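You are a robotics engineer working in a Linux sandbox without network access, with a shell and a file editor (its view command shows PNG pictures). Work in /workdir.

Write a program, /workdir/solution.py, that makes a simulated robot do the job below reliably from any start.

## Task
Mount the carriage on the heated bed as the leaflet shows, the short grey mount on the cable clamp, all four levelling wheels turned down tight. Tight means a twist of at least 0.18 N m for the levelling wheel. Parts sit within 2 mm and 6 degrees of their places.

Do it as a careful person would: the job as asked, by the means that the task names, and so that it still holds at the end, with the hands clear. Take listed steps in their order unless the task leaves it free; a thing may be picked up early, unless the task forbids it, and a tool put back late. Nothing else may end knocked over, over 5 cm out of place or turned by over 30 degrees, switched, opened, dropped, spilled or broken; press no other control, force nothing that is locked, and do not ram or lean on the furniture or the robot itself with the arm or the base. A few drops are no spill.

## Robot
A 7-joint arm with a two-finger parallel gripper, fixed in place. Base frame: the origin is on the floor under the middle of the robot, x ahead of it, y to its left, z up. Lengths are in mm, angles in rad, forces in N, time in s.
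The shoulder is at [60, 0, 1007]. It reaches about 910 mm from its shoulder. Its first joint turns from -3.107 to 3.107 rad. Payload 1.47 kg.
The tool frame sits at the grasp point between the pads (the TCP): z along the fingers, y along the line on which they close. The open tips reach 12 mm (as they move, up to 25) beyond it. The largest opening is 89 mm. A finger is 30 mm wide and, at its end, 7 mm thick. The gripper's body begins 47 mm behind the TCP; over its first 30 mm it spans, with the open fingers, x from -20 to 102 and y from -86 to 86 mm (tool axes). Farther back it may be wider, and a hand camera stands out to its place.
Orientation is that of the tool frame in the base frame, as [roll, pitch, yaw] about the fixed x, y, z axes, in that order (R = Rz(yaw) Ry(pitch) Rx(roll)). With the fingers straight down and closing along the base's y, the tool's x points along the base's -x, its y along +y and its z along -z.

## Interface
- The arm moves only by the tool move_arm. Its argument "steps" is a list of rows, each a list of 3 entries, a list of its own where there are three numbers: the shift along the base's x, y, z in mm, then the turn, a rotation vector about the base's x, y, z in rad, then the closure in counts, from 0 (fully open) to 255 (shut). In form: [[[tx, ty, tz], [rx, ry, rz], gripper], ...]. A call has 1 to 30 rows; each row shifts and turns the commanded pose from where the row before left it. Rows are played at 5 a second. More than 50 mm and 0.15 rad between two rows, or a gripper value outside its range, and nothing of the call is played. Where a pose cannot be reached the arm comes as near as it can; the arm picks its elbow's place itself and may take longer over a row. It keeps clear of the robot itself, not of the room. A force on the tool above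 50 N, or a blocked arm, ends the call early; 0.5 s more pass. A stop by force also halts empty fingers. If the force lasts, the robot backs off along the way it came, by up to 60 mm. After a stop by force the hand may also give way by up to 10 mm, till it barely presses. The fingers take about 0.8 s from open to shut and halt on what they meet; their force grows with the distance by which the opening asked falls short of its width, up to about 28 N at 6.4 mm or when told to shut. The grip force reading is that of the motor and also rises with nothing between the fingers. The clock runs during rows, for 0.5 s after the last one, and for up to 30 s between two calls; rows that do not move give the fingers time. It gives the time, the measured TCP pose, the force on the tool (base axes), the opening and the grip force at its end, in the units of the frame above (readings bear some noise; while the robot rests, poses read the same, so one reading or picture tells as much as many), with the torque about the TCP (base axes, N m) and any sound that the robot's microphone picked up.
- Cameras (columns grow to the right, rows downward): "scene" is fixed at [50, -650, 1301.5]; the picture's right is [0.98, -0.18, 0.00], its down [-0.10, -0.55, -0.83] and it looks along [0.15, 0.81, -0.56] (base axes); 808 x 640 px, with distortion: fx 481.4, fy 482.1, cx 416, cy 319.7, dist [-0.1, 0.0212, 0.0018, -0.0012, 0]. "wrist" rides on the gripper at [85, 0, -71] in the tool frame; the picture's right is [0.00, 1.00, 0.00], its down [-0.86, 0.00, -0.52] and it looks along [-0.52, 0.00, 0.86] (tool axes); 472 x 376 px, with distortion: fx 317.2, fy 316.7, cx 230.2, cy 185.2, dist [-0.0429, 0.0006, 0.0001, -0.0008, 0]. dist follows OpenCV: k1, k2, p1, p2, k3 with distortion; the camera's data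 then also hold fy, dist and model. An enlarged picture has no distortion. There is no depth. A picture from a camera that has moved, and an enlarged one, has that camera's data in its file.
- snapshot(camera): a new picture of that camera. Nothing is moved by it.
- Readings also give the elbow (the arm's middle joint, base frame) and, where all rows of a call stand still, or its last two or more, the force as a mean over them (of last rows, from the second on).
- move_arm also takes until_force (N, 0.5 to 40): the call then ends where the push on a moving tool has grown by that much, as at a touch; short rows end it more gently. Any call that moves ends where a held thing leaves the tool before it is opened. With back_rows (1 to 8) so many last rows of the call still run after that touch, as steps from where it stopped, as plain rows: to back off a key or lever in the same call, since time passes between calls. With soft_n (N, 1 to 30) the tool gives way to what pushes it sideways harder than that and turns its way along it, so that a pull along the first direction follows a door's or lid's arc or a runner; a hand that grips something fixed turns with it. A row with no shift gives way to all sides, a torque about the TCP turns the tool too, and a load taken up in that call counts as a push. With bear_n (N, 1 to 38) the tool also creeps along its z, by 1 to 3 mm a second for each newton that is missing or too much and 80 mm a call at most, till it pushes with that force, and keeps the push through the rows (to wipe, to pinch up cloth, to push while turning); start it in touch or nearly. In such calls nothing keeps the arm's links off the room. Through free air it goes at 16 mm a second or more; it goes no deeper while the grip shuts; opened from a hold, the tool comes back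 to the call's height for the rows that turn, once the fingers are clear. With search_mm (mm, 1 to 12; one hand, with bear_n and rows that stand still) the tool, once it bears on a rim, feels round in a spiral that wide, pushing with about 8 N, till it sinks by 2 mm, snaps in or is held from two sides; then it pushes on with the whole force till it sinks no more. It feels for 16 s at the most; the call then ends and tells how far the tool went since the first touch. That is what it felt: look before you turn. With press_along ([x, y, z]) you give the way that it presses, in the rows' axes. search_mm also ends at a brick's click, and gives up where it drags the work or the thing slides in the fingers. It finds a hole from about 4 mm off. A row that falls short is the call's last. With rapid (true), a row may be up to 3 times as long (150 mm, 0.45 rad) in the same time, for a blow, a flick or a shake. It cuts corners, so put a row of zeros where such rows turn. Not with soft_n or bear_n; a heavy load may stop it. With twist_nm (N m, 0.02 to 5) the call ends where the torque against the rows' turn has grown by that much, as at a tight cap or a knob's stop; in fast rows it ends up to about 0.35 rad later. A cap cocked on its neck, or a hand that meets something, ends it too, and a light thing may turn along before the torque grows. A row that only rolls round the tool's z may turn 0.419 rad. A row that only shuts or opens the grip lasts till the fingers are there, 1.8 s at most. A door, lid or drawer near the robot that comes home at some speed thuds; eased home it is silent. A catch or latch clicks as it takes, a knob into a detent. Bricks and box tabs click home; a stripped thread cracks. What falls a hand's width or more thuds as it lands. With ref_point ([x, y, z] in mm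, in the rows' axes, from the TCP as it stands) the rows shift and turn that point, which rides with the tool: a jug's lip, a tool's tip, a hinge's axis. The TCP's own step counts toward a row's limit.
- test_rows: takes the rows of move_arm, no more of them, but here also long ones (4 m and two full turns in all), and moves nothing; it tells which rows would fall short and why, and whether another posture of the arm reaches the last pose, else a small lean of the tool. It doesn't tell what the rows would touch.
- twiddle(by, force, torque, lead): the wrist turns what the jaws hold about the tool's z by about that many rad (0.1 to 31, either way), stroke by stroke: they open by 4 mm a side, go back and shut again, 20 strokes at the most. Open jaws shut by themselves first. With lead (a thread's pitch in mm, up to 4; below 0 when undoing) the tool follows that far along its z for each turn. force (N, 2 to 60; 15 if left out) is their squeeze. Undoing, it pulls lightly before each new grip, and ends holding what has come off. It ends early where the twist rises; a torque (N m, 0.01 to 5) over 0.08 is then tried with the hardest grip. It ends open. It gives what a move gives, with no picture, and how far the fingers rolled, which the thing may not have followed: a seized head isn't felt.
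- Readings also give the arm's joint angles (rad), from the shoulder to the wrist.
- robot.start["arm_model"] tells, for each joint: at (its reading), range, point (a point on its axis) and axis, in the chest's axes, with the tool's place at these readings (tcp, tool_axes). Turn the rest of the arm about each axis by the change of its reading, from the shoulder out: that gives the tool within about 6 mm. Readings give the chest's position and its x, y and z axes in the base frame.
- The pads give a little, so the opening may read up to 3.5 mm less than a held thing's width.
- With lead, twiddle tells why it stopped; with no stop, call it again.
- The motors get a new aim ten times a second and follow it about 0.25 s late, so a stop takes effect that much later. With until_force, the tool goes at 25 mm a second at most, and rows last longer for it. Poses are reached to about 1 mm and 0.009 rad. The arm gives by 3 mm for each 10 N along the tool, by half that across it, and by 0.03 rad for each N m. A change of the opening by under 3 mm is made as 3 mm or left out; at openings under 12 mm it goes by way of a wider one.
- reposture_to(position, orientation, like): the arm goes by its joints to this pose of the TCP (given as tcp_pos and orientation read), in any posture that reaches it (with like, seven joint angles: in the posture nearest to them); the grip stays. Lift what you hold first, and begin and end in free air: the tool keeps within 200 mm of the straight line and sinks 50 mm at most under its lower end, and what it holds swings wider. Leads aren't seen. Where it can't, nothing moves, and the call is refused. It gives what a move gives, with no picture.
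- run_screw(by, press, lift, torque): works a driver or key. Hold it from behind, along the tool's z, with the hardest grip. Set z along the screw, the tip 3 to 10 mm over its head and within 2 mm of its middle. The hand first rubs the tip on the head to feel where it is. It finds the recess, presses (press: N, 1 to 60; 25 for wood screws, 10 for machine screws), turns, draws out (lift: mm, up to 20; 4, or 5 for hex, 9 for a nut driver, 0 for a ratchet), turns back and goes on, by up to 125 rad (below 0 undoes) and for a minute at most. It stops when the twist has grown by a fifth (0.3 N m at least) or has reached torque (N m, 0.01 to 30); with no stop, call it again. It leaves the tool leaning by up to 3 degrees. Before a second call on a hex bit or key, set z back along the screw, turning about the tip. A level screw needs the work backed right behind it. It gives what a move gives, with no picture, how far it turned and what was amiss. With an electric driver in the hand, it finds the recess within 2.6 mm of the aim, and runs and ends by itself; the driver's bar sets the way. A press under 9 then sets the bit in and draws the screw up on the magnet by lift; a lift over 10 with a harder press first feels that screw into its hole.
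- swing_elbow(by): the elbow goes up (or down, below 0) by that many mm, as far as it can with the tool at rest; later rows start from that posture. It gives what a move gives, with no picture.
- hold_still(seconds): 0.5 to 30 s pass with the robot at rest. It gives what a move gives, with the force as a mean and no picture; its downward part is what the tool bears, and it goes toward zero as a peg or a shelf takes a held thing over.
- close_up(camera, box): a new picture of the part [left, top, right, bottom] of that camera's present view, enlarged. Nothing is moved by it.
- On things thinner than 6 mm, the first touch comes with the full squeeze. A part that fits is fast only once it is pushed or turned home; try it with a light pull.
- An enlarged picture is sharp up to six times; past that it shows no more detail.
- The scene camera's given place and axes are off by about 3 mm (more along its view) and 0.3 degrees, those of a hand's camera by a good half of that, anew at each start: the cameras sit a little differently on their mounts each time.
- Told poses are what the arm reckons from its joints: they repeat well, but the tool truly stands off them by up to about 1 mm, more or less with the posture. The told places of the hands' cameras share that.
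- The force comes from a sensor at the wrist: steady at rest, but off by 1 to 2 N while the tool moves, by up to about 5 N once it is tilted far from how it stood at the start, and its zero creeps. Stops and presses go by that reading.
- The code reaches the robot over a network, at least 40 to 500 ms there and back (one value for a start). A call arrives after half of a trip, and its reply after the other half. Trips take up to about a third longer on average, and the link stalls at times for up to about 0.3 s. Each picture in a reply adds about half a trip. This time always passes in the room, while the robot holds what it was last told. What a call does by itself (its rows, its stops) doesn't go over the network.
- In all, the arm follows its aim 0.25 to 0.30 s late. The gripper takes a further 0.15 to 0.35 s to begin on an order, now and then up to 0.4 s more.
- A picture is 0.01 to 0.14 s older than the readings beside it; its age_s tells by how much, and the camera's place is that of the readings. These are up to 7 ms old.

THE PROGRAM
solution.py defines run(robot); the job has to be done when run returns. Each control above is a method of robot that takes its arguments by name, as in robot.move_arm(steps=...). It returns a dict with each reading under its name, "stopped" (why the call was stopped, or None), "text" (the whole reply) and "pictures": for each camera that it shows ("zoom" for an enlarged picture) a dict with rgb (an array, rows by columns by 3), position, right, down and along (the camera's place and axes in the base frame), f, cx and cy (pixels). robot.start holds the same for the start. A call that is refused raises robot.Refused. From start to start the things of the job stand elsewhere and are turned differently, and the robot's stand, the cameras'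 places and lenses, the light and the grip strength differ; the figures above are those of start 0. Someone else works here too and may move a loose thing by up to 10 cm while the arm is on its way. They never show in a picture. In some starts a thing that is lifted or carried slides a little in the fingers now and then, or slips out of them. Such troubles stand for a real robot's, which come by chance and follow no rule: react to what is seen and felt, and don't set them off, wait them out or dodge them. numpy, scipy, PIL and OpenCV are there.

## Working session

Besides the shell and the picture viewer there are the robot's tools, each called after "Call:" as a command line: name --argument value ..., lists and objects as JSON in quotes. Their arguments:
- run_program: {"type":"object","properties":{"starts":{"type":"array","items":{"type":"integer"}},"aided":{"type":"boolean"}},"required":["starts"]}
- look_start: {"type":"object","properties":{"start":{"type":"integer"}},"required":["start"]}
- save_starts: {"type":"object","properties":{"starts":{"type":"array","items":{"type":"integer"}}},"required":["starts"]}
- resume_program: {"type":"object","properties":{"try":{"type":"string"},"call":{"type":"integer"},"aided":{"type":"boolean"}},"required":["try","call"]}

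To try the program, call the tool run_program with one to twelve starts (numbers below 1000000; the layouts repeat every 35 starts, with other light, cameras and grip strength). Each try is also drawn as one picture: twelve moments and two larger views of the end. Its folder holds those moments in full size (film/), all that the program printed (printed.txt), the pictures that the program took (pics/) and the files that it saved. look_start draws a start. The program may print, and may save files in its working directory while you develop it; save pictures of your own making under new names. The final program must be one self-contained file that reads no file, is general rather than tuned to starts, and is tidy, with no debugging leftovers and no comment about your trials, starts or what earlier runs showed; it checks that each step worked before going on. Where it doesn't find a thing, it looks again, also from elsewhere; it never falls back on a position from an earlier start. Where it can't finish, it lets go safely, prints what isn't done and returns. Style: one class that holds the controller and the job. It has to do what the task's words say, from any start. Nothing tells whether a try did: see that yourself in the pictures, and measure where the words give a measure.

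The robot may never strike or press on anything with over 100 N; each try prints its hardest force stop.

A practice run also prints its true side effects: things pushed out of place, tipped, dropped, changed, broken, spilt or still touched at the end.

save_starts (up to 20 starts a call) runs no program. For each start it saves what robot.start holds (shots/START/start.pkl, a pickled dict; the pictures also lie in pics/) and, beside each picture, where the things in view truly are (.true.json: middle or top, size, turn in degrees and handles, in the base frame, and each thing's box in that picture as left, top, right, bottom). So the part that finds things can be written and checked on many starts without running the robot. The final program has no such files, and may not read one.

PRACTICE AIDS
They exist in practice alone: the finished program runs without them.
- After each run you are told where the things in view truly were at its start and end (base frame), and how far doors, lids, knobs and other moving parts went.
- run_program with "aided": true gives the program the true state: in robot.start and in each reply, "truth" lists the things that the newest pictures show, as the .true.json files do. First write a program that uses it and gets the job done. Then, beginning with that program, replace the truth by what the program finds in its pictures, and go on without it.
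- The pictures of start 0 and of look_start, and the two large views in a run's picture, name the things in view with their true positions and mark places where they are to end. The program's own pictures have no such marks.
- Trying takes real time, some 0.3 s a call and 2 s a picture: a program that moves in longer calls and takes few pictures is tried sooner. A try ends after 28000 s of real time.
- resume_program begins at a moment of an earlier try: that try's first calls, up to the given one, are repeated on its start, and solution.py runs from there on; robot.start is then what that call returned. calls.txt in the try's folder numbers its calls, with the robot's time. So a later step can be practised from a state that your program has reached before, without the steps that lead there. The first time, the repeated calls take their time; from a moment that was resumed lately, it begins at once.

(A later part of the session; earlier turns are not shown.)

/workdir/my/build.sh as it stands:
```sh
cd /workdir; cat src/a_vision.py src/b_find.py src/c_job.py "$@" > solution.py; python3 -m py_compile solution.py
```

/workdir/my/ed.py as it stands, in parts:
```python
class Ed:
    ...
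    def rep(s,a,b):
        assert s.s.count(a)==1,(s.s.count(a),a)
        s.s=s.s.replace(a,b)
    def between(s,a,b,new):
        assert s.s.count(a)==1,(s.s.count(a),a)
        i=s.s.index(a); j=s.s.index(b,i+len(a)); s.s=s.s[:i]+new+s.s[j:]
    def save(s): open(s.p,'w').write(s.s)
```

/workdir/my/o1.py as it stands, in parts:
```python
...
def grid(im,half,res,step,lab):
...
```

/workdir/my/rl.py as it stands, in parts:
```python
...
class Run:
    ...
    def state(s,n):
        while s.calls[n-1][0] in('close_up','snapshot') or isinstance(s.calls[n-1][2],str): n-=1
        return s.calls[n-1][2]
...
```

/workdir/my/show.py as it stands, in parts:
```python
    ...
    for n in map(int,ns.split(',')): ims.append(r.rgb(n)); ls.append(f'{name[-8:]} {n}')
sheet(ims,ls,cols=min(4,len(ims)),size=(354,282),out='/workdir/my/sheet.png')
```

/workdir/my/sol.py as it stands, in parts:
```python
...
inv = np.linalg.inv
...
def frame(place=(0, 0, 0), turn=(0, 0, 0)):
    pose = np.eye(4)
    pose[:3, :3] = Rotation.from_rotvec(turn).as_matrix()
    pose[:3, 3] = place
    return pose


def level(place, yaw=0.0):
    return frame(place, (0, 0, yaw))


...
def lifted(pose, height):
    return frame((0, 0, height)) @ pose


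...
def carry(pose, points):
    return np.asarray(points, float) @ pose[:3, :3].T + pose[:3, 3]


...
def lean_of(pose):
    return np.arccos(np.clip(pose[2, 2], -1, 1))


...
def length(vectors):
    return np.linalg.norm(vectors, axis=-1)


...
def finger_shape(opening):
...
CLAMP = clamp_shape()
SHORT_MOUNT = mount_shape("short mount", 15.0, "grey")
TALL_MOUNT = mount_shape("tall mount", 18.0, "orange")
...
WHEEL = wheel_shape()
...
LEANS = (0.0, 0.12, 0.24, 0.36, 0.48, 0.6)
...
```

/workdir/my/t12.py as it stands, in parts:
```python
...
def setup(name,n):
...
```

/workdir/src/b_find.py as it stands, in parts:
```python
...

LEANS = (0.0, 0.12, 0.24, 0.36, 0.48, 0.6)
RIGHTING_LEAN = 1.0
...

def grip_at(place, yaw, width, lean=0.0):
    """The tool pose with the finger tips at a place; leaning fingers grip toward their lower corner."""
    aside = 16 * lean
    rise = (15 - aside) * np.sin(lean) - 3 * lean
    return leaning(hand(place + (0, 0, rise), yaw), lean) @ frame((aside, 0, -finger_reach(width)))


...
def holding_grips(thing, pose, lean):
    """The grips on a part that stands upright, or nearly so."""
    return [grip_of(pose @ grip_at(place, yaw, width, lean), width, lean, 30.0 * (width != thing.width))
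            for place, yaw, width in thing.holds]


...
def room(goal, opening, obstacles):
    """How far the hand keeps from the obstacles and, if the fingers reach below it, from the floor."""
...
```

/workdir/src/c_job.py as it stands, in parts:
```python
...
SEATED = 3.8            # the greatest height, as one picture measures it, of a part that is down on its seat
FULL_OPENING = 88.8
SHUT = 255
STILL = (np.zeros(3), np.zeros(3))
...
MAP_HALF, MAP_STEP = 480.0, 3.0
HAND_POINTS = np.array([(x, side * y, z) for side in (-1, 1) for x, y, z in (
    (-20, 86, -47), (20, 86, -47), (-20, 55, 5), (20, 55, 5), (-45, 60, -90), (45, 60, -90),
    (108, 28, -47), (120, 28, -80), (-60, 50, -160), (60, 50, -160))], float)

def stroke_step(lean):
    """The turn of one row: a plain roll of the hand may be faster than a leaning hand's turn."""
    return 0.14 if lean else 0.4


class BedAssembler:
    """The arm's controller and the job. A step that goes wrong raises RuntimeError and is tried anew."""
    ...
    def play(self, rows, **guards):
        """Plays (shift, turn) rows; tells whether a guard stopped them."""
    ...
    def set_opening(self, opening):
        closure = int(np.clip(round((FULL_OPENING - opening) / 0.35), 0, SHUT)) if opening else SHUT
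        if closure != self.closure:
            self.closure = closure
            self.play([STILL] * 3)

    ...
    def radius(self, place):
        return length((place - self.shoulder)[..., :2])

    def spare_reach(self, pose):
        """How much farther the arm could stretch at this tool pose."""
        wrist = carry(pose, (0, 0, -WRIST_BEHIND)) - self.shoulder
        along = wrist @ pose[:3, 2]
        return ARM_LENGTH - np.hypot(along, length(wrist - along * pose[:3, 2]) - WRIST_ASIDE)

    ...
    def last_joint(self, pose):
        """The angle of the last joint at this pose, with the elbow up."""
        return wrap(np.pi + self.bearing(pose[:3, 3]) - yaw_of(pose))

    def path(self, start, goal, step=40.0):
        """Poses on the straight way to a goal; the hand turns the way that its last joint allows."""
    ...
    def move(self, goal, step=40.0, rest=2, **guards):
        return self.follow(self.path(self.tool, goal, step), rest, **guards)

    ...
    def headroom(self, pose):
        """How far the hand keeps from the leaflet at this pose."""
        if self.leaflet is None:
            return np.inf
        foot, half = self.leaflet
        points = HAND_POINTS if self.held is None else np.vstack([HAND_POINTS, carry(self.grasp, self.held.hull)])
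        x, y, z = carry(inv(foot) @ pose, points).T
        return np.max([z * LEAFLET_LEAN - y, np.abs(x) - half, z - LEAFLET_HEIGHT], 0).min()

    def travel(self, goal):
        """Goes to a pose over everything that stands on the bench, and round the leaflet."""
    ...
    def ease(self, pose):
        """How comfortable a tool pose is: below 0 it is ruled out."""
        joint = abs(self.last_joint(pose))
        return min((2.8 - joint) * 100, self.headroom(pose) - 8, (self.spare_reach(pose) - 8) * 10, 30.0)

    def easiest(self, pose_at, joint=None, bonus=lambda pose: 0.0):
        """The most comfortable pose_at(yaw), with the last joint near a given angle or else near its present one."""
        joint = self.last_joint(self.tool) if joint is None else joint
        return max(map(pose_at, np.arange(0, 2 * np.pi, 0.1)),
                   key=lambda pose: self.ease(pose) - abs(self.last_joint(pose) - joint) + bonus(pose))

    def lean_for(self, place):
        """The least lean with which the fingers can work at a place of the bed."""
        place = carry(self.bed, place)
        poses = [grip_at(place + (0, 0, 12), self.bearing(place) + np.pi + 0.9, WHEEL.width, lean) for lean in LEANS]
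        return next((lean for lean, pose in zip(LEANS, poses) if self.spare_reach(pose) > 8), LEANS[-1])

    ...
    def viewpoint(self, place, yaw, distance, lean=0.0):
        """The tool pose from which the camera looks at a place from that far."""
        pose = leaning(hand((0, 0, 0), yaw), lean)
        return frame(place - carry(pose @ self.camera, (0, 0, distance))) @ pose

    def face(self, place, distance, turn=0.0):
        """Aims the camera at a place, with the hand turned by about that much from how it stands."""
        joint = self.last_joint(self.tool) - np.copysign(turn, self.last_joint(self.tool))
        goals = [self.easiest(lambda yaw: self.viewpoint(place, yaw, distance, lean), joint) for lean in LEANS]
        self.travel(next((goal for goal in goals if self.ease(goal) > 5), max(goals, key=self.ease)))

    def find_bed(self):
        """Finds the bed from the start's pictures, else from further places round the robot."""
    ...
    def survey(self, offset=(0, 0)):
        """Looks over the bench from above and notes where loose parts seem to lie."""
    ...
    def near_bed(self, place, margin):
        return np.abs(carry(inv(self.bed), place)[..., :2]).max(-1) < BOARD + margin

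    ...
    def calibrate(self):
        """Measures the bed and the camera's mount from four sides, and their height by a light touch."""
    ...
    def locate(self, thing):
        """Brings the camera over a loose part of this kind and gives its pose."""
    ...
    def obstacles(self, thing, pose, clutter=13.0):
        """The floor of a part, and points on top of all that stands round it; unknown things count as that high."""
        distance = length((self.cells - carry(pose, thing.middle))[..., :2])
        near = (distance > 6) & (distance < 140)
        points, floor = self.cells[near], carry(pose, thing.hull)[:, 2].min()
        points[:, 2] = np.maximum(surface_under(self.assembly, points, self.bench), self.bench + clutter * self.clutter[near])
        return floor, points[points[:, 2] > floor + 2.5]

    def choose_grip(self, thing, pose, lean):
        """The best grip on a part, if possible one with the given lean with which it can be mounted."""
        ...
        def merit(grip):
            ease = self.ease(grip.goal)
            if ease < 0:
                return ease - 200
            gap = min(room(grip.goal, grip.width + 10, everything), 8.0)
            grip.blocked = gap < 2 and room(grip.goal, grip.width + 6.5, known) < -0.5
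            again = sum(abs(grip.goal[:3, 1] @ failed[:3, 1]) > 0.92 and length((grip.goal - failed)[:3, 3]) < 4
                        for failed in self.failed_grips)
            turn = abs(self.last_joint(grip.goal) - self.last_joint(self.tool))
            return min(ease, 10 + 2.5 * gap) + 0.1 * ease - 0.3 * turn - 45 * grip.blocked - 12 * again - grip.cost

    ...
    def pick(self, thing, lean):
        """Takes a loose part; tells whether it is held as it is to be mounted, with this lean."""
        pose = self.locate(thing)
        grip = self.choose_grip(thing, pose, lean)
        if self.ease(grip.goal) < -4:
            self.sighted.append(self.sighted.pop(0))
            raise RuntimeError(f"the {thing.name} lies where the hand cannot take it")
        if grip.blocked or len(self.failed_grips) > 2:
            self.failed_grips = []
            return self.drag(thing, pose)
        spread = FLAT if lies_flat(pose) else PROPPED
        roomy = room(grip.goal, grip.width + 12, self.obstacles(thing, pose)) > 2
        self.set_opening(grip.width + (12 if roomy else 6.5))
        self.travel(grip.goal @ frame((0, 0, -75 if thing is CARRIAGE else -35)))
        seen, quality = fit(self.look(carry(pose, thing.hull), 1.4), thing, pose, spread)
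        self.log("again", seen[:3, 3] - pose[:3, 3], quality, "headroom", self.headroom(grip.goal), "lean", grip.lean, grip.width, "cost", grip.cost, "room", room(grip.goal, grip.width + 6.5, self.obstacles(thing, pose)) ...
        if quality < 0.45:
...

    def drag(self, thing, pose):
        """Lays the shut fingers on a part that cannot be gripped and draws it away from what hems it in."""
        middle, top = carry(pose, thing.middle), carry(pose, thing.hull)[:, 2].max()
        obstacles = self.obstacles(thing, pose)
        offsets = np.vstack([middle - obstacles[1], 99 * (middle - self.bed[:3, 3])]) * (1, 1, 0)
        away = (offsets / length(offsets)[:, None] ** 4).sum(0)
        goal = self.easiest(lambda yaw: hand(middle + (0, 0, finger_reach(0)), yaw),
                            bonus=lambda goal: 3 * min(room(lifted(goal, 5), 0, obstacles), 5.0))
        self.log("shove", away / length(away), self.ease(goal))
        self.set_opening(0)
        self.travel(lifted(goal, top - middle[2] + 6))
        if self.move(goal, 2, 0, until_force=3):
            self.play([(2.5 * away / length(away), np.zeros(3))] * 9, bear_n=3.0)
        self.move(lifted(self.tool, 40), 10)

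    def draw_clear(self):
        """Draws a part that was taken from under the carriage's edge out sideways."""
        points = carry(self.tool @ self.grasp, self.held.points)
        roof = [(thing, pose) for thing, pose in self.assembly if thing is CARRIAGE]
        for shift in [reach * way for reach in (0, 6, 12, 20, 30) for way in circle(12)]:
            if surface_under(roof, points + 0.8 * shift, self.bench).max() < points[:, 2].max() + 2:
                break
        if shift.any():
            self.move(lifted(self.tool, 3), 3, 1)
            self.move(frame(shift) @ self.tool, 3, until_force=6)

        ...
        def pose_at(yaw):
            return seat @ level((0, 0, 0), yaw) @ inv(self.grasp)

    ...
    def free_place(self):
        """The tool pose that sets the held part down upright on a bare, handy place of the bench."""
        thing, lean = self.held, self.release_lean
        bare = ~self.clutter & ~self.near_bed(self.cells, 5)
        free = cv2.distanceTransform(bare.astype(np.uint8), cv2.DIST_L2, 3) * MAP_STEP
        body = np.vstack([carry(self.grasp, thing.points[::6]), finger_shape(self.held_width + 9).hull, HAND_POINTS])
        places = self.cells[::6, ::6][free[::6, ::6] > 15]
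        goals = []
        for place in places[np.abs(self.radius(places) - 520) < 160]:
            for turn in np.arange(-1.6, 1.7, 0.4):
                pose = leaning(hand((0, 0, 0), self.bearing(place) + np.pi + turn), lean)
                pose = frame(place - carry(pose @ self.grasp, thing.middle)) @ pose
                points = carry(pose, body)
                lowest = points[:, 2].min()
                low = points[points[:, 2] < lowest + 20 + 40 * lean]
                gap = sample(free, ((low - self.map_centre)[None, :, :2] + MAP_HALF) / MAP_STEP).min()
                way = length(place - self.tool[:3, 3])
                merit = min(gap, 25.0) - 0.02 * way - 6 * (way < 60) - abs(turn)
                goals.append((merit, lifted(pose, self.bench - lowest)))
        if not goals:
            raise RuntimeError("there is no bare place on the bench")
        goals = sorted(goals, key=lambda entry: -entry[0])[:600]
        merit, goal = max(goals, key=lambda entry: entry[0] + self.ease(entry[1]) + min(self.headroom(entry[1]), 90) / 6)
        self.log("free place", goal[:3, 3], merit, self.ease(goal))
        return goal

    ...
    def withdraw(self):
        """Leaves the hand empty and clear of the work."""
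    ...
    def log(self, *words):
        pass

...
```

View /workdir/runs/018_start19/film.png

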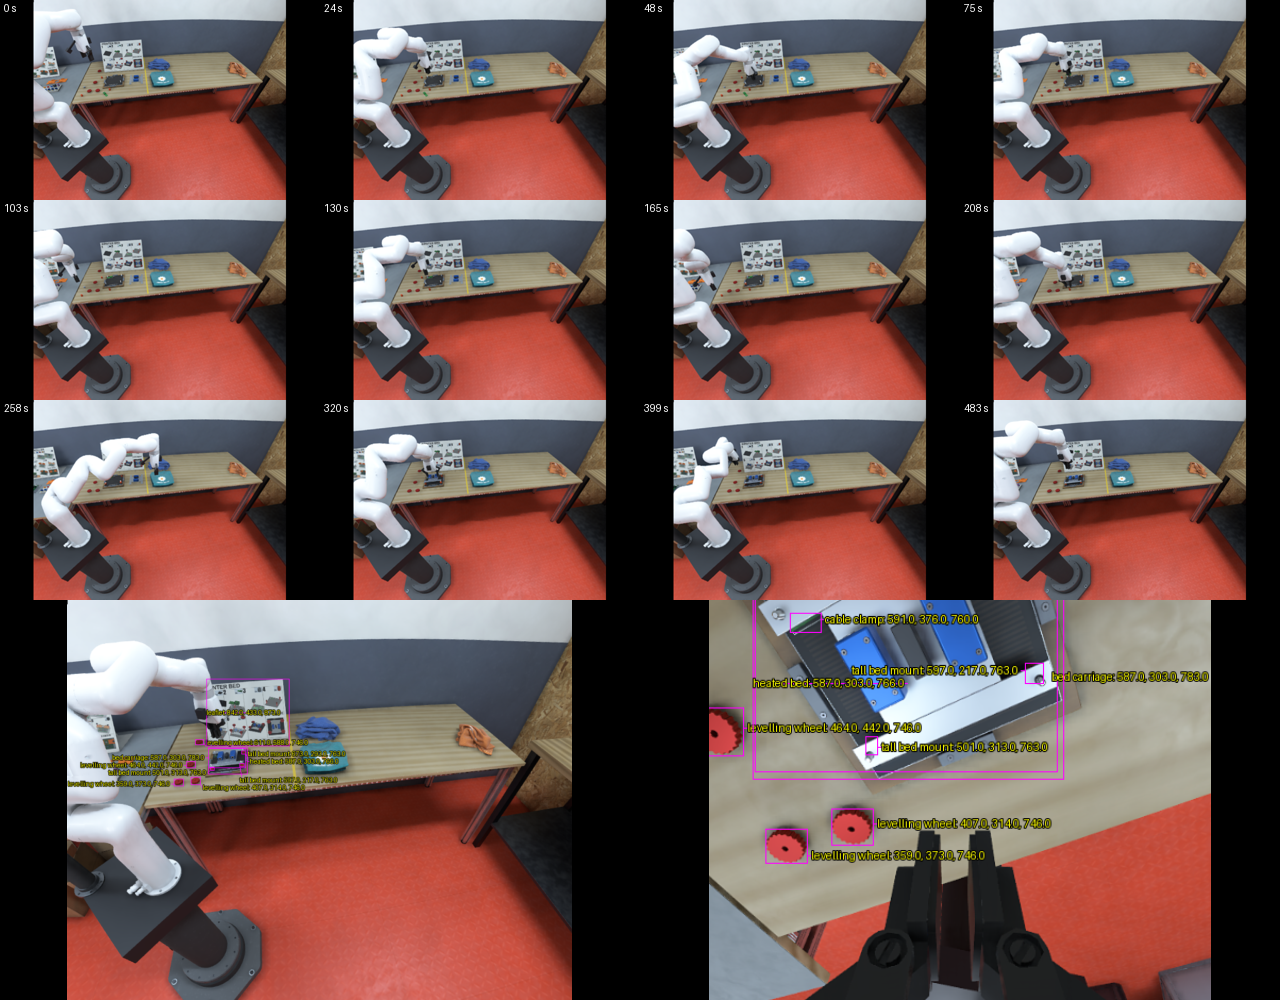

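```bash
cd /workdir/my && cat t11.py | head -40; cat > t13.py <<'E'
import sys
args=sys.argv[1:]; sys.argv=sys.argv[:1]
from t12 import *
job,thing,p=setup('018_start19',197)
print(job.leaflet[1], S.carry(S.inv(job.leaflet[0]),p[:3,3]), job.radius(p[:3,3]))
ev,kn=job.obstacles(thing,p),job.obstacles(thing,p,0.)
for lean in S.LEANS+(0.7,):
    gs=S.holding_grips(thing,p,lean)
    g=max(gs,key=lambda g:job.ease(g.goal))
    print(lean,'ease',job.ease(g.goal),'room',S.room(g.goal,g.width+10,ev),S.room(g.goal,g.width+6.5,kn),job.spare_reach(g.goal),job.headroom(g.goal),job.last_joint(g.goal))
g=job.choose_grip(thing,p,0.0); print(g)
E
python3 t13.py
```

```text
from rl import *
import time, re, os
from multiprocessing import Pool
T={'cable':S.CLAMP,'short':S.SHORT_MOUNT,'tall':S.TALL_MOUNT,'carriage':S.CARRIAGE,'levelling':S.WHEEL}
def cases(name):
    out=[]; placed=0; txt=open(glob.glob(f'/workdir/runs/{name}*')[0]+'/printed.txt').read().split('\n'); bed=None; last=None
    for i,l in enumerate(txt):
        m=re.match(r'\s*\S+ #(\d+) measure (\w+).*?\[(.*?)\] lean (\S+) q (\S+)',l)
        if m: out.append((name,int(m[1]),m[2],np.array(m[3].split(),float),float(m[4]),float(m[5]),placed))
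        m=re.match(r'\s*\S+ #(\d+) height ',l)
        if m and not txt[i+1].startswith('Trying') and ('lowered' in ''.join(txt[i-5:i]) or 'TIGHT' in ''.join(txt[i-5:i])) and 'Trying' not in ''.join(txt[i-3:i]): placed+=1
    return out
def one(c):
    name,n,kind,xyz,lean,q,placed=c; r=Run(name); thing=T[kind]
    job=S.BedAssembler.__new__(S.BedAssembler); job.bed=r.job['bed']; job.wood=r.job['wood']; job.placed=[(t,S.frame(p)) for t,p in S.STEPS[:placed]]
    w=n
    while r.calls[w-1][0]!='snapshot': w-=1
    wide=r.view(w,job.assembly); close=r.view(n,job.assembly)
    if placed<7 and len(r.job['placed'])>=7: pass
    job.look=lambda *a:close; logs=[]; job.log=lambda *a:logs.append(a)
    spots=S.spot_parts(wide,thing,job.wood,job.bench)
    if not spots: return f'{name} {n} {kind} no spot'
    tgt=S.project(wide,xyz); spot=min(spots,key=lambda s:S.length(S.middle_of(s[1])-tgt))
    t=time.process_time(); p=job.measure(wide,thing,spot[1]); t=time.process_time()-t
    a=logs[-1] if logs else None
    return f'{name[2:]} {n} {kind[:5]} was {xyz.round()} {lean} q{q} -> '+(f'{a[2].round()} {a[4]:.2f} q{a[6]:.2f} flat{a[8]:.2f} sh{a[10]:.2f} sc{a[12]:.2f}' if a else '-')+f' {"OK" if p is not None else "no"} {t:.0f}s'
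if __name__=='__main__':
    cs=[]
    for a in sys.argv[1:]:
        name,_,ns=a.partition(':'); cc=cases(name)
        cs+=[c for c in cc if not ns or c[1] in map(int,ns.split(','))]
    with Pool(os.cpu_count()) as p:
        for l in p.imap(one,cs): print(l,flush=True)
216.0 [-274.57   29.03    2.77] 805.9149850360735
0.0 ease -891.5304845025946 room 15.93120820865937 20.0 -81.15304845025946 1.828310499321617 -2.489587407921004
0.12 ease -591.254234678263 room 20.0 20.0 -51.125423467826295 -13.870045248874256 -0.006410015549271009
0.24 ease -307.7833249654532 room 18.18825348848071 20.0 -22.778332496545318 -5.932020834818523 -0.006418275039141719
0.36 ease -47.18723710661379 room 15.659386088241035 20.0 3.2812762893386207 1.7361629850259348 -0.006427196763642229
0.48 ease -4.9772840727112 room 15.230271823477723 20.0 25.92452155114654 3.0227159272888002 0.09410854055469287
0.6 ease -3.6176609449681223 room 18.026242578112857 20.0 23.79091101432084 4.382339055031878 0.5976203512825613
0.7 ease 5.9924969661353416 room -0.00783697730264521 -0.30922108995673625 15.718990756769244 13.992496966135342 0.7998696390137567
namespace(goal=array([[  0.8 ,   0.22,   0.55, 596.41],
       [  0.18,  -0.98,   0.13, 584.17],
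       [  0.56,   0.  ,  -0.83, 768.31],
       [  0.  ,   0.  ,   0.  ,   1.  ]]), width=38.0, lean=0.6, cost=16.7, blocked=np.True_)
```

```bash
cd /workdir/my && cat ed.py && ls ../runs | tr '\n' ' ' && ls ../shots | head -30 | tr '\n' ' ' && cat > mc0.py <<'E'
import re,glob,json,pickle,numpy as np,sys
sys.path.insert(0,'/workdir/my'); import sol as S
np.set_printoptions(precision=1,suppress=True,linewidth=200)
jobs={}
for d in sorted(glob.glob('/workdir/runs/*')):
    try: j=pickle.load(open(d+'/job.pkl','rb'))
    except Exception as e: continue
    if j.get('leaflet') is not None: jobs[int(d.split('start')[-1])%35]=(d,j)
print(sorted(jobs))
for k,(d,j) in sorted(jobs.items()):
    things={}
    for f in glob.glob(f'/workdir/shots/{k}/**/*.true.json',recursive=True):
        t=json.load(open(f)); t=t if isinstance(t,list) else t.get('things',t)
        for e in t:
            if 'middle' in e and any(w in e['name'] for w in('clamp','mount','wheel','carriage')): things[tuple(e['middle'])]=e['name']
    L=S.inv(j['leaflet'][0])
    far=sorted(things,key=lambda p:-np.hypot(p[0]-60,p[1]))[:2]
    print(k,j['bed'][:2,3],'foot',S.carry(S.inv(j['bed']),j['leaflet'][0][:3,3])[:2],j['leaflet'][1],len(things),[(things[p][:5],round(np.hypot(p[0]-60,p[1])),S.carry(L,p)[:2].round().tolist()) for p in far])
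E
python3 mc0.py
```

```text
class Ed:
    def __init__(s,p): s.p='/workdir/src/'+p; s.s=open(s.p).read()
    def rep(s,a,b):
        assert s.s.count(a)==1,(s.s.count(a),a)
        s.s=s.s.replace(a,b)
    def between(s,a,b,new):
        assert s.s.count(a)==1,(s.s.count(a),a)
        i=s.s.index(a); j=s.s.index(b,i+len(a)); s.s=s.s[:i]+new+s.s[j:]
    def save(s): open(s.p,'w').write(s.s)
002_start1 003_start7 004_start7 005_start7 006_start7 007_start7 008_start7 009_start7 010_start7 011_start7 012_start2 012_start3 012_start7 014_start11 014_start17 014_start7 014_start8 015_start1 015_start11 015_start13 015_start20 015_start5 015_start8 016_start0 016_start2 016_start3 016_start4 017_start10 017_start6 017_start9 018_start12 018_start14 018_start15 018_start16 018_start18 018_start19 018_start21 018_start22 0 1 10 11 12 13 14 15 16 17 18 19 2 20 21 22 3 4 5 6 7 8 9 [0, 1, 2, 3, 4, 5, 6, 7, 8, 9, 10, 11, 12, 13, 14, 15, 16, 17, 18, 19, 20, 21, 22]
0 [586.7 233.8] foot [ 86.  259.2] 215.0 0 []
1 [656.9 306.2] foot [-88.2 215.6] 214.0 0 []
2 [514.8 305.3] foot [ 32.1 215.9] 216.0 0 []
3 [586.5 233.7] foot [ 33.3 162.2] 215.0 0 []
4 [409.6 339.8] foot [ 71.4 212.7] 225.0 0 []
5 [586.5 374. ] foot [-43.1 225.9] 215.0 0 []
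6 [445.  374.3] foot [  3.2 253.6] 226.0 0 []
7 [481.4 339. ] foot [-100.9  246.7] 214.5869912516567 0 []
8 [480.9 409.8] foot [101.3 236.8] 226.0 0 []
9 [515.5 304.5] foot [ 37.7 255. ] 219.0 0 []
10 [552.7 268.9] foot [-83.5 223.7] 215.0 0 []
11 [622.4 267.8] foot [ 13.8 255.5] 214.0 0 []
12 [551.5 270.1] foot [119.1 243.2] 232.0 0 []
13 [529.5 199.8] foot [ 84.1 241.7] 218.0 0 []
14 [515.8 303.6] foot [-72.2 225.1] 215.0 0 []
15 [445.1 303.6] foot [ 29.7 226.9] 215.0 0 []
16 [445.8 303.7] foot [ 59.4 246.9] 214.0 0 []
17 [479.8 -99.4] foot [ 44.7 243. ] 293.25814630181503 0 []
18 [551.3 269.2] foot [ 46.7 229.3] 217.0 0 []
19 [587.2 302.4] foot [ 89.5 183. ] 216.0 0 []
20 [551.5 338.7] foot [-86.8 248.4] 214.0 0 []
21 [444.7 304.5] foot [ 64.7 228.2] 214.0 0 []
22 [516.8 303.7] foot [ 84.2 220.3] 218.0 0 []
```

```bash
cd /workdir && find shots/19 -type f | head; head -c 900 $(find shots/19 -name '*true.json' | head -1)
```

```text
shots/19/start.pkl
shots/19/pics/000_wrist.true.json
shots/19/pics/000_scene.png
shots/19/pics/000_wrist.json
shots/19/pics/000_scene.json
shots/19/pics/000_scene.true.json
shots/19/pics/000_wrist.png
{"time_s": 0.0, "things": [{"name": "cable clamp", "centre": [418.0, 216.0, 746.0], "size": [55.0, 18.0, 13.0], "yaw": 80.0, "tilt": 0, "foot_top_z": [740.0, 753.0], "box": [199, 73, 244, 97]}, {"name": "short bed mount", "centre": [361.0, 464.0, 747.0], "size": [16.0, 16.0, 15.0], "yaw": 171.0, "tilt": 0, "foot_top_z": [740.0, 755.0], "box": [416, 31, 436, 47]}, {"name": "tall bed mount", "centre": [478.0, 233.0, 749.0], "size": [16.0, 16.0, 18.0], "yaw": -26.0, "tilt": 0, "foot_top_z": [740.0, 758.0], "box": [229, 122, 241, 138]}, {"name": "tall bed mount", "centre": [550.0, 456.0, 749.0], "size": [16.0, 16.0, 18.0], "yaw": -32.0, "tilt":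 0, "foot_top_z": [740.0, 758.0], "box": [376, 168, 391, 183]}, {"name": "tall bed mount", "centre": [285.0, 373.0, 749.0], "size": [16.0, 16.0, 18.0], "yaw": 169.0, "tilt": 0, "foot_top_z": [740.0, 758.0]}, {"name": "bed carriage", "centre": [733.0, 1
```

```bash
cd /workdir/my && cat > mc0.py <<'E'
import re,glob,json,pickle,numpy as np,sys
sys.path.insert(0,'/workdir/my'); import sol as S
np.set_printoptions(precision=1,suppress=True,linewidth=200)
jobs={}
for d in sorted(glob.glob('/workdir/runs/*')):
    try: j=pickle.load(open(d+'/job.pkl','rb'))
    except Exception as e: continue
    if j.get('leaflet') is not None: jobs[int(d.split('start')[-1])%35]=(d,j)
parts={}
for k,(d,j) in sorted(jobs.items()):
    things={}
    for f in glob.glob(f'/workdir/shots/{k}/**/*.true.json',recursive=True):
        for e in json.load(open(f))['things']:
            if any(w in e['name'] for w in('clamp','mount','wheel','carriage')): things[tuple(e['centre'])]=(e['name'],e['yaw'])
    parts[k]=things
if __name__=='__main__':
  for k,(d,j) in sorted(jobs.items()):
    things=parts[k]; L=S.inv(j['leaflet'][0])
    far=sorted(things,key=lambda p:-np.hypot(p[0]-60,p[1]))[:2]
    print(k,len(things),[(things[p][0][:5],round(np.hypot(p[0]-60,p[1])),S.carry(L,p)[:2].round().tolist()) for p in far])
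  import matplotlib; matplotlib.use('Agg'); import matplotlib.pyplot as P
  f,a=P.subplots(1,2,figsize=(14,7))
  for k,(d,j) in jobs.items():
    for p,(n,_) in parts[k].items():
        c={'cable':'g','short':'k','tall ':'orange','bed c':'b','level':'r'}[n[:5]]
        a[0].plot(*S.carry(S.inv(j['bed']),p)[:2],'o',color=c); a[1].plot(*S.carry(S.inv(j['leaflet'][0]),p)[:2],'o',color=c)
  for x in a: x.set_aspect(1); x.grid()
  P.tight_layout(); P.savefig('sheet.png',dpi=80)
E
python3 mc0.py
```

```text
0 10 [('level', 709, [-288.0, -83.0]), ('level', 630, [-257.0, -163.0])]
1 10 [('tall ', 770, [-181.0, -83.0]), ('level', 756, [-78.0, -99.0])]
2 10 [('level', 751, [-285.0, -5.0]), ('bed c', 655, [185.0, -197.0])]
3 10 [('tall ', 650, [-289.0, -46.0]), ('bed c', 638, [171.0, -219.0])]
4 10 [('level', 715, [-342.0, -112.0]), ('tall ', 675, [-272.0, -115.0])]
5 10 [('level', 797, [-93.0, -67.0]), ('tall ', 788, [-30.0, -78.0])]
6 10 [('level', 731, [-141.0, -71.0]), ('level', 720, [-29.0, -71.0])]
7 10 [('level', 708, [83.0, -78.0]), ('short', 682, [274.0, -137.0])]
8 10 [('short', 828, [-295.0, 34.0]), ('tall ', 733, [-146.0, -65.0])]
9 10 [('tall ', 730, [-254.0, -70.0]), ('short', 705, [53.0, -116.0])]
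10 10 [('tall ', 733, [149.0, -57.0]), ('short', 703, [69.0, -71.0])]
11 10 [('bed c', 804, [172.0, -161.0]), ('tall ', 774, [-7.0, -103.0])]
12 10 [('tall ', 762, [-281.0, 7.0]), ('tall ', 716, [-124.0, -71.0])]
13 10 [('level', 698, [-370.0, -221.0]), ('level', 662, [-118.0, -91.0])]
14 10 [('tall ', 719, [-144.0, -63.0]), ('bed c', 664, [281.0, -161.0])]
15 10 [('short', 656, [57.0, -77.0]), ('tall ', 633, [-271.0, -97.0])]
16 10 [('level', 677, [-243.0, -57.0]), ('level', 626, [-170.0, -102.0])]
17 10 [('bed c', 613, [147.0, -131.0]), ('tall ', 585, [-29.0, -89.0])]
18 10 [('tall ', 719, [-33.0, -70.0]), ('level', 672, [-165.0, -102.0])]
19 10 [('level', 806, [-275.0, 29.0]), ('bed c', 690, [123.0, -182.0])]
20 10 [('level', 809, [-189.0, -46.0]), ('bed c', 756, [285.0, -149.0])]
21 10 [('tall ', 721, [-340.0, -37.0]), ('short', 630, [-133.0, -88.0])]
22 10 [('tall ', 763, [-281.0, -4.0]), ('tall ', 719, [-322.0, -55.0])]Traceback (most recent call last):
  File "/workdir/my/mc0.py", line 21, in <module>
    import matplotlib; matplotlib.use('Agg'); import matplotlib.pyplot as P
    ^^^^^^^^^^^^^^^^^
ModuleNotFoundError: No module named 'matplotlib'
```

```bash
cd /workdir/my && cp -r ../src src_v3 && cat > e1.py <<'E'
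from ed import Ed
e=Ed('b_find.py')
e.rep("LEANS = (0.0, 0.12, 0.24, 0.36, 0.48, 0.6)","LEANS = (0.0, 0.12, 0.24, 0.36, 0.48, 0.6, 0.75, 0.9)")
e.rep("""    aside = 16 * lean
    rise = (15 - aside) * np.sin(lean) - 3 * lean
""","""    aside = min(16 * lean, 13.0)
    rise = (15 - aside) * np.sin(lean) - min(3 * lean, 1.2)
""")
e.rep("""def grip_at(place""","""def hand_points(opening):
    \"\"\"Points round the fingers, the hand's body and its camera, in the tool frame.\"\"\"
    finger = opening / 2 + 9
    return np.array([(x, side * y, z) for side in (-1, 1) for x, y, z in (
        (-15, finger, 22), (15, finger, 22), (-20, finger + 12, -5), (20, finger + 12, -5), (-20, 86, -47), (20, 86, -47),
        (-45, 60, -90), (45, 60, -90), (108, 28, -47), (120, 28, -80), (-60, 50, -160), (60, 50, -160))], float)


def grip_at(place""")
e.save()
e=Ed('c_job.py')
e.between("HAND_POINTS = np.array","\n\ndef stroke_step","")
e.rep("""        points = HAND_POINTS if self.held is None else np.vstack([HAND_POINTS, carry(self.grasp, self.held.hull)])
""","""        points = hand_points(max(self.state["opening"], WHEEL.width + 12))
        if self.held:
            points = np.vstack([points, carry(self.grasp, self.held.hull)])
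""")
e.rep("finger_shape(self.held_width + 9).hull, HAND_POINTS])","hand_points(self.held_width + 9),\n                          finger_shape(self.held_width + 9).hull])")
e.rep("""            if ease < 0:
                return ease - 200
""","""            if ease < -4:
                return ease - 200
""")
e.rep("return min(ease, 10 + 2.5 * gap) + 0.1 * ease - 0.3 * turn","return min(ease, 4 * ease, 10 + 2.5 * gap) + 0.1 * ease - 0.3 * turn")
e.save()
E
python3 e1.py && sed -i 's/HAND_POINTS/hand_points(89)/' ../src/drop.py && cd .. && sh my/build.sh && cp solution.py my/sol.py && cd my && cat > mc1.py <<'E'
from mc0 import *
from multiprocessing import Pool
import os,time
def mk(k):
    d,j=jobs[k]; start,_=pickle.load(open(d+'/calls.pkl','rb'))
    job=S.BedAssembler(type('R',(),dict(start=start,Refused=Exception)))
    for a,v in j.items(): setattr(job,a,v)
    job.placed=[]; job.clutter=np.zeros_like(job.clutter); t=np.arange(-S.MAP_HALF,S.MAP_HALF,S.MAP_STEP)
    job.cells=job.map_centre+np.stack([*np.meshgrid(t,t),np.zeros((len(t),)*2)],-1); job.state=dict(start); return job
def one(k):
    job=mk(k); rng=np.random.default_rng(k+int(sys.argv[1])); out=[]; foot,half=job.leaflet
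    while len(out)<8:
        x,y=rng.uniform(-400,400),rng.uniform(-220,80); p=S.carry(foot,(x,y,0)); p[2]=job.bench
        thing=[S.WHEEL,S.TALL_MOUNT,S.CLAMP,S.CARRIAGE][rng.choice(4,p=[.35,.3,.2,.15])]
        dist=np.hypot(max(abs(x)-210,0),min(y,0)); big=thing is S.CARRIAGE
        if not(dist>(110 if big else 30) and 640<job.radius(p)<(830 if big else 860)) or job.near_bed(p,90 if big else 20): continue
        if dist>120+80*big and job.radius(p)<740: continue
        pose=S.level(p,rng.uniform(0,7)); lying=thing is S.TALL_MOUNT and rng.random()<.4
        if lying: pose=S.lifted(pose@S.frame(turn=(0,np.pi/2,0)),8)
        job.state['opening']=88.8 if big else 12
        t=time.process_time(); g=job.choose_grip(thing,pose,0.0); t=time.process_time()-t
        view=max(job.ease(job.easiest(lambda yaw: job.viewpoint(p,yaw,270 if big else 210,lean))) for lean in S.LEANS)
        out.append((job.ease(g.goal)<0 or g.blocked or view<0,f'{k} {thing.name[:6]} {"lying" if lying else ""} r{job.radius(p):.0f} L({x:.0f},{y:.0f}) d{dist:.0f} ease {job.ease(g.goal):.0f} lean {np.pi-S.lean_of(g.goal):.2f} cost {g.cost:.0f} bl {g.blocked} view {view:.0f} {t:.1f}s'))
    return out
with Pool(os.cpu_count()) as p: res=sum(p.map(one,[k for k in jobs if k!=17]),[])
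print(len(res),sum(b for b,_ in res)); print('\n'.join(t for b,t in res if b)); print(); print('\n'.join(t for b,t in res[:25] if not b))
E
time python3 mc1.py 0
```

```text
176 9
7 tall m lying r828 L(257,19) d47 ease -15 lean 0.60 cost 35 bl False view 30 0.1s
4 tall m  r810 L(-260,41) d50 ease -6 lean 0.90 cost 17 bl False view 30 0.3s
10 cable   r849 L(246,33) d36 ease -23 lean 0.90 cost 17 bl False view 30 0.1s
6 levell  r851 L(262,16) d52 ease -6 lean 0.90 cost 17 bl False view 30 0.4s
14 cable   r718 L(-26,-48) d48 ease -0 lean 0.90 cost 0 bl False view 30 0.1s
14 cable   r837 L(-265,26) d55 ease -95 lean 0.90 cost 47 bl False view 30 0.1s
19 levell  r818 L(-253,42) d43 ease -3 lean 0.90 cost 14 bl False view 30 0.3s
21 cable   r812 L(-310,67) d100 ease -3 lean 0.75 cost 0 bl False view 30 0.0s
21 tall m lying r730 L(-250,-3) d40 ease -0 lean 0.00 cost 25 bl False view 30 0.0s

7 carria  r715 L(-220,-130) d130 ease 13 lean 0.00 cost 0 bl False view 30 0.1s
7 tall m  r747 L(-196,-86) d86 ease 30 lean 0.24 cost 0 bl False view 30 0.2s
7 levell  r717 L(11,-71) d71 ease 18 lean 0.12 cost 0 bl False view 30 0.4s
7 levell  r834 L(-246,-12) d38 ease 12 lean 0.90 cost 0 bl False view 30 0.3s
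7 cable   r787 L(278,-28) d73 ease 14 lean 0.48 cost 0 bl False view 30 0.0s
7 levell  r766 L(-111,-41) d41 ease 15 lean 0.48 cost 0 bl False view 30 0.1s
7 levell  r779 L(-279,-88) d112 ease 30 lean 0.36 cost 0 bl False view 30 0.1s
2 levell  r756 L(126,-51) d51 ease 6 lean 0.24 cost 0 bl False view 30 0.1s
2 tall m  r722 L(135,-93) d93 ease 30 lean 0.12 cost 0 bl False view 30 0.1s
2 tall m  r850 L(279,-27) d74 ease 22 lean 0.75 cost 0 bl False view 30 0.1s
2 carria  r804 L(290,-89) d119 ease 30 lean 0.60 cost 0 bl False view 30 0.0s
2 cable   r804 L(263,-71) d89 ease 30 lean 0.60 cost 28 bl False view 30 0.1s
2 tall m  r763 L(-369,-9) d159 ease 30 lean 0.24 cost 0 bl False view 30 0.1s
2 levell  r754 L(213,-98) d98 ease 30 lean 0.24 cost 0 bl False view 30 0.1s
2 levell  r713 L(-255,-39) d59 ease 30 lean 0.00 cost 0 bl False view 30 0.1s
11 tall m lying r758 L(-297,-70) d112 ease 30 lean 0.30 cost 7 bl False view 30 0.0s
11 cable   r845 L(-290,16) d80 ease 30 lean 0.60 cost 0 bl False view 30 0.1s
11 tall m  r775 L(-236,-54) d60 ease 21 lean 0.36 cost 0 bl False view 30 0.1s
11 levell  r748 L(-297,-80) d118 ease 30 lean 0.24 cost 0 bl False view 30 0.1s
11 levell  r832 L(158,-118) d118 ease 30 lean 0.60 cost 0 bl False view 30 0.2s
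11 levell  r782 L(70,-127) d127 ease 30 lean 0.36 cost 0 bl False view 30 0.1s
11 cable   r856 L(317,-212) d237 ease 30 lean 0.90 cost 30 bl False view 30 0.0s
11 tall m  r753 L(101,-177) d177 ease 30 lean 0.24 cost 0 bl False view 30 0.1s
8 levell  r711 L(-50,-108) d108 ease 22 lean 0.00 cost 0 bl False view 30 0.3s
real	0m16.924s
user	0m31.332s
sys	0m0.754s
```

```bash
cd /workdir/my && cat > e2.py <<'E'
from ed import Ed
e=Ed('c_job.py')
e.rep("""            if ease < -4:
                return ease - 200
""","""            if ease < CRAMPED:
                return ease - 200
""")
e.rep("""        if self.ease(grip.goal) < -4:
            self.sighted.append(self.sighted.pop(0))
            raise RuntimeError(f"the {thing.name} lies where the hand cannot take it")
        if grip.blocked or len(self.failed_grips) > 2:
""","""        if self.ease(grip.goal) < CRAMPED or grip.blocked or len(self.failed_grips) > 2:
""")
e.rep("""FULL_OPENING = 88.8
""","""CRAMPED = -7.0          # the least ease of a pose that the arm still goes to
FULL_OPENING = 88.8
""")
e.rep('''"""How comfortable a tool pose is: below 0 it is ruled out."""''','''"""How comfortable a tool pose is, by the joints' limits, the reach and the leaflet."""''')
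e.rep("""    def lean_for(self, place):""","""    def least_leaning(self, pose_at, **options):
        \"\"\"The most upright pose_at(yaw, lean) that is comfortable, or else the least uncomfortable.\"\"\"
        goals = [self.easiest(lambda yaw: pose_at(yaw, lean), **options) for lean in LEANS]
        return next((goal for goal in goals if self.ease(goal) > 5), max(goals, key=self.ease))

    def lean_for(self, place):""")
e.rep("""        goals = [self.easiest(lambda yaw: self.viewpoint(place, yaw, distance, lean), joint) for lean in LEANS]
        self.travel(next((goal for goal in goals if self.ease(goal) > 5), max(goals, key=self.ease)))
""","""        self.travel(self.least_leaning(lambda yaw, lean: self.viewpoint(place, yaw, distance, lean), joint=joint))
""")
e.between("    def drag(self","    def draw_clear",'''    def drag(self, thing, pose):
        """Lays the shut fingers on a part that cannot be gripped and draws it to where there is more room."""
        middle, obstacles = carry(pose, thing.middle), self.obstacles(thing, pose)
        top = np.r_[middle[:2], carry(pose, thing.hull)[:, 2].max()]
        goal = self.least_leaning(lambda yaw, lean: grip_at(top, yaw, 0, lean),
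                                  bonus=lambda goal: 3 * min(room(goal, 0, obstacles), 5.0))
        if self.ease(goal) < CRAMPED:
            self.sighted.append(self.sighted.pop(0))
            raise RuntimeError(f"the {thing.name} lies where the hand cannot get at it")
        offsets = np.vstack([middle - obstacles[1], 99 * (middle - self.bed[:3, 3])]) * (1, 1, 0)
        away = (offsets / length(offsets)[:, None] ** 4).sum(0)
        if lean_of(goal) < np.pi - 0.1:
            away = (self.shoulder - middle) * (1, 1, 0)
        self.log("shove", away / length(away), self.ease(goal), np.pi - lean_of(goal))
        self.set_opening(0)
        self.travel(lifted(goal, 8))
        if self.move(lifted(goal, -thing.middle[2]), 2, 0, until_force=3):
            self.play([(2.5 * away / length(away), np.zeros(3))] * 10, bear_n=3.0, press_along=[0, 0, -1])
        self.move(lifted(self.tool, 30), 10)

''')
e.save()
E
python3 e2.py && cat > ../src/test.py <<'E'


def _trun(self):
    self.find_bed(); self.survey(); self.calibrate()
    for thing in (WHEEL, TALL_MOUNT, CLAMP, SHORT_MOUNT):
        for k in range(2 if thing in (WHEEL,) else 1):
            try:
                pose = self.locate(thing); self.drag(thing, pose); after = self.locate(thing)
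                self.log('DRAGGED', thing.name, after[:3, 3] - pose[:3, 3], lean_of(after))
                self.sighted = [e for e in self.sighted if length(e[1] - after[:3, 3]) > 60 or e[0] is not thing]
            except self.troubles as t:
                print('Trying', t)
    self.withdraw()
BedAssembler.run = _trun
E
cd .. && sh my/build.sh && cp solution.py my/sol.py && sh my/build.sh src/dev.py src/test.py
```

```text
(no output)
```

Call:
run_program --starts '[19,8]'

```text
start 19: the program ran to its end; ended at 206 s after 108 calls; force stops 0; side effects: none; picture: runs/019_start19/film.png
truly, at the start (base frame, mm): cable clamp middle [418.0, 216.0, 746.0], turned 80.0 degrees; short bed mount middle [361.0, 464.0, 747.0], turned 171.0 degrees; tall bed mount middle [478.0, 233.0, 749.0], turned -26.0 degrees; tall bed mount middle [550.0, 456.0, 749.0], turned -32.0 degrees; tall bed mount middle [285.0, 373.0, 749.0], turned 169.0 degrees; bed carriage middle [733.0, 154.0, 751.0], turned -138.0 degrees; levelling wheel middle [464.0, 442.0, 746.0], turned 73.0 degrees; levelling wheel middle [407.0, 314.0, 746.0], turned 32.0 degrees; levelling wheel middle [611.0, 588.0, 746.0], turned -45.0 degrees; levelling wheel middle [359.0, 373.0, 746.0], turned 58.0 degrees; heated bed middle [587.0, 304.0, 766.0], turned -45.0 degrees
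truly, at the end (base frame, mm): cable clamp middle [438.0, 230.0, 746.0], turned 80.0 degrees; short bed mount middle [370.0, 459.0, 747.0], turned 171.0 degrees; tall bed mount middle [478.0, 233.0, 749.0], turned -26.0 degrees; tall bed mount middle [549.0, 458.0, 749.0], turned -27.0 degrees; tall bed mount middle [285.0, 373.0, 749.0], turned 169.0 degrees; bed carriage middle [733.0, 154.0, 751.0], turned -138.0 degrees; levelling wheel middle [450.0, 461.0, 746.0], turned 73.0 degrees; levelling wheel middle [407.0, 314.0, 746.0], turned 32.0 degrees; levelling wheel middle [595.0, 570.0, 746.0], turned -45.0 degrees; levelling wheel middle [359.0, 373.0, 746.0], turned 58.0 degrees; heated bed middle [587.0, 304.0, 766.0], turned -45.0 degrees; leaflet middle [842.0, 433.0, 873.0], turned -47.0 degrees
, 284, 374), (0.89, 'level', 359, 374), (0.86, 'level', 464, 442), (0.86, 'carri', 733, 152), (0.84, 'short', 740, 239), (0.83, 'tall ', 480, 232), (0.82, 'cable', 418, 215), (0.78, 'carri', 792, -107), (0.72, 'carri', 739, 147), (0.67, 'carri', 733, 150), (0.65, 'carri', 936, 36), (0.23, 'short', 538, 263), (0.22, 'short', 601, 371), (0.21, 'short', 538, 262), (0.12, 'short', 593, 365), (-0.07, 'tall ', 611, 588), (-0.08, 'tall ', 465, 443), (-0.12, 'short', 613, 384), (-0.16, 'short', 567, 211), (-0.26, 'tall ', 407, 314), (-0.27, 'short', 617, 379), (-0.3, 'tall ', 358, 373), (-0.34, 'short', 497, 325), (-0.42, 'short', 561, 239), (-0.46, 'short', 539, 254), (-0.49, 'tall ', 463, 442), (-0.54, 'short', 592, 195), (-0.61, 'short', 782, -123)]
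  52.0 #37 bed [587.12 303.98 754.32] -0.79 camera [ 84.85  -0.1  -69.75] [0.31 0.42 0.38] -0.73
  62.9 #42 measure levelling wheel [611.06 587.35 740.44] lean 0.0 q 0.79 flat 0.79 share 1.0 score 0.64
  62.9 #42 shove [-0.68 -0.73  0.  ] 12.13 0.75
  95.4 #54 measure levelling wheel [590.23 579.57 757.52] lean 1.57 q 0.38 flat 0.38 share 0.99 score 0.73
 107.5 #57 measure levelling wheel [595.69 570.18 743.94] lean 0.02 q 0.82 flat 0.76 share 1.0 score 0.64
 107.5 #57 DRAGGED levelling wheel [-15.37 -17.16   3.5 ] 0.02
 115.2 #60 measure levelling wheel [464.13 441.88 740.45] lean 0.0 q 0.92 flat 0.92 share 1.0 score 0.69
 115.2 #60 shove [-0.6  0.8  0. ] 30.0 0.0
 132.7 #69 measure levelling wheel [450.34 461.29 740.41] lean 0.0 q 0.91 flat 0.91 share 1.0 score 0.62
 132.7 #69 DRAGGED levelling wheel [-13.79  19.4   -0.04] 0.0
 136.6 #72 measure tall mount [550.1  455.59 740.37] lean 0.0 q 0.91 flat 0.91 share 0.97 score 0.87
 136.6 #72 shove [-0.52  0.85  0.  ] 30.0 0.0
 154.1 #81 measure tall mount [549.41 457.53 740.37] lean 0.0 q 0.9 flat 0.9 share 0.97 score 0.86
 154.1 #81 DRAGGED tall mount [-0.69  1.94  0.  ] 0.0
 158.3 #84 measure cable clamp [414.65 197.5  740.38] lean 0.0 q 0.84 flat 0.84 share 0.81 score 0.79
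 158.3 #84 shove [0.84 0.55 0.  ] 30.0 0.0
 176.4 #93 measure cable clamp [435.26 211.18 740.33] lean 0.0 q 0.83 flat 0.83 share 0.8 score 0.82
 176.4 #93 DRAGGED cable clamp [20.62 13.68 -0.05] 0.0
 181.6 #96 measure short mount [360.76 464.34 740.37] lean 0.0 q 0.91 flat 0.91 share 0.98 score 0.9
 181.6 #96 shove [ 0.82 -0.58  0.  ] 30.0 0.0
 198.9 #105 measure short mount [369.83 459.22 740.37] lean 0.0 q 0.9 flat 0.9 share 0.97 score 0.9
 198.9 #105 DRAGGED short mount [ 9.07 -5.12  0.  ] 0.0

start 8: the program ran to its end; ended at 232 s after 125 calls; force stops 0; side effects: none; picture: runs/019_start8/film.png
truly, at the start (base frame, mm): cable clamp middle [537.0, 123.0, 746.0], turned -125.0 degrees; short bed mount middle [505.0, 698.0, 747.0], turned -172.0 degrees; tall bed mount middle [427.0, 552.0, 749.0], turned 167.0 degrees; tall bed mount middle [428.0, 220.0, 749.0], turned -155.0 degrees; tall bed mount middle [567.0, 530.0, 749.0], turned -92.0 degrees; bed carriage middle [662.0, 308.0, 751.0], turned 99.0 degrees; levelling wheel middle [316.0, 349.0, 746.0], turned -141.0 degrees; levelling wheel middle [510.0, 196.0, 746.0], turned 82.0 degrees; levelling wheel middle [320.0, 497.0, 746.0], turned -131.0 degrees; levelling wheel middle [342.0, 653.0, 746.0], turned 22.0 degrees; heated bed middle [481.0, 410.0, 766.0], turned -45.0 degrees
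truly, at the end (base frame, mm): cable clamp middle [558.0, 137.0, 746.0], turned -125.0 degrees; short bed mount middle [505.0, 698.0, 747.0], turned -172.0 degrees; tall bed mount middle [427.0, 552.0, 749.0], turned 167.0 degrees; tall bed mount middle [430.0, 221.0, 749.0], turned -155.0 degrees; tall bed mount middle [567.0, 530.0, 749.0], turned -92.0 degrees; bed carriage middle [662.0, 308.0, 751.0], turned 99.0 degrees; levelling wheel middle [316.0, 349.0, 746.0], turned -141.0 degrees; levelling wheel middle [531.0, 204.0, 746.0], turned 82.0 degrees; levelling wheel middle [301.0, 512.0, 746.0], turned -131.0 degrees; levelling wheel middle [342.0, 653.0, 746.0], turned 22.0 degrees; heated bed middle [481.0, 410.0, 766.0], turned -45.0 degrees; leaflet middle [763.0, 577.0, 873.0], turned -36.0 degrees
t', 514, 491), (-0.66, 'short', 397, 437)]
  49.4 #37 bed [481.18 410.25 754.62] -0.79 camera [ 86.19   0.37 -71.14] [ 1.06 -0.85 -0.5 ] 0.55
  53.5 #41 measure levelling wheel [319.95 496.9  740.76] lean 0.0 q 0.9 flat 0.9 share 1.0 score 0.68
  53.5 #41 shove [-0.8  0.6  0. ] 30.0 0.0
  70.8 #50 measure levelling wheel [301.69 512.61 740.7 ] lean 0.0 q 0.89 flat 0.89 share 1.0 score 0.61
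  70.8 #50 DRAGGED levelling wheel [-18.26  15.71  -0.06] 0.0
  75.6 #53 measure levelling wheel [510.37 195.82 740.71] lean 0.0 q 0.83 flat 0.83 share 1.0 score 0.69
  75.6 #53 shove [0.94 0.33 0.  ] 30.0 0.0
  99.2 #65 measure levelling wheel [531.13 203.95 740.68] lean 0.0 q 0.81 flat 0.81 share 1.0 score 0.61
  99.2 #65 DRAGGED levelling wheel [20.76  8.13 -0.04] 0.0
 103.3 #68 measure tall mount [428.16 219.57 740.68] lean 0.0 q 0.88 flat 0.88 share 0.97 score 0.91
 103.3 #68 shove [0.79 0.61 0.  ] 30.0 0.0
 120.0 #77 measure tall mount [429.55 221.01 740.67] lean 0.0 q 0.86 flat 0.86 share 0.97 score 0.91
 120.0 #77 DRAGGED tall mount [ 1.39  1.43 -0.  ] 0.0
 123.6 #80 measure cable clamp [548.05 138.22 740.63] lean 0.0 q 0.87 flat 0.87 share 0.86 score 0.85
 123.6 #80 shove [0.85 0.53 0.  ] 30.0 0.0
 141.3 #89 measure cable clamp [537.52 122.58 762.48] lean 1.59 q 0.75 flat 0.69 share 0.83 score 0.57
 141.3 #89 DRAGGED cable clamp [-10.53 -15.64  21.84] 1.59
 156.9 #96 measure short mount [512.82 483.01 754.62] lean 0.0 q 0.33 flat 0.33 share 1.0 score 0.42
 165.3 #99 measure short mount [502.75 493.03 754.62] lean 0.0 q 0.46 flat 0.44 share 1.0 score 0.43
 165.3 #100 measure short mount [596.01 363.59 763.09] lean 2.18 q 0.66 flat 0.15 share 1.0 score 0.61
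 165.3 #100 shove [-0.49 -0.87  0.  ] 30.0 0.0
 189.5 #110 measure short mount [502.34 492.92 758.08] lean 0.26 q 0.44 flat 0.43 share 1.0 score 0.45
 197.7 #113 measure short mount [506.92 488.71 762.63] lean 1.57 q 0.4 flat 0.4 share 0.95 score 0.46
 197.7 #114 measure short mount [534.06 469.99 754.61] lean 0.0 q 0.38 flat 0.38 share 1.0 score 0.69
 207.9 #117 measure short mount [447.54 358.56 754.61] lean 0.0 q 0.32 flat 0.32 share 1.0 score 0.5
 216.2 #120 measure short mount [406.83 383.77 754.62] lean 0.0 q 0.33 flat 0.3 share 1.0 score 0.55
 216.2 #121 measure short mount [502.23 484.67 754.63] lean 0.0 q 0.53 flat 0.53 share 1.0 score 0.42
 216.2 #122 measure short mount [596.93 365.8  753.9 ] lean 2.39 q 0.64 flat 0.26 share 0.79 score 0.56
 216.2 #122 DRAGGED short mount [  2.86   2.66 -11.49] 0.76
```

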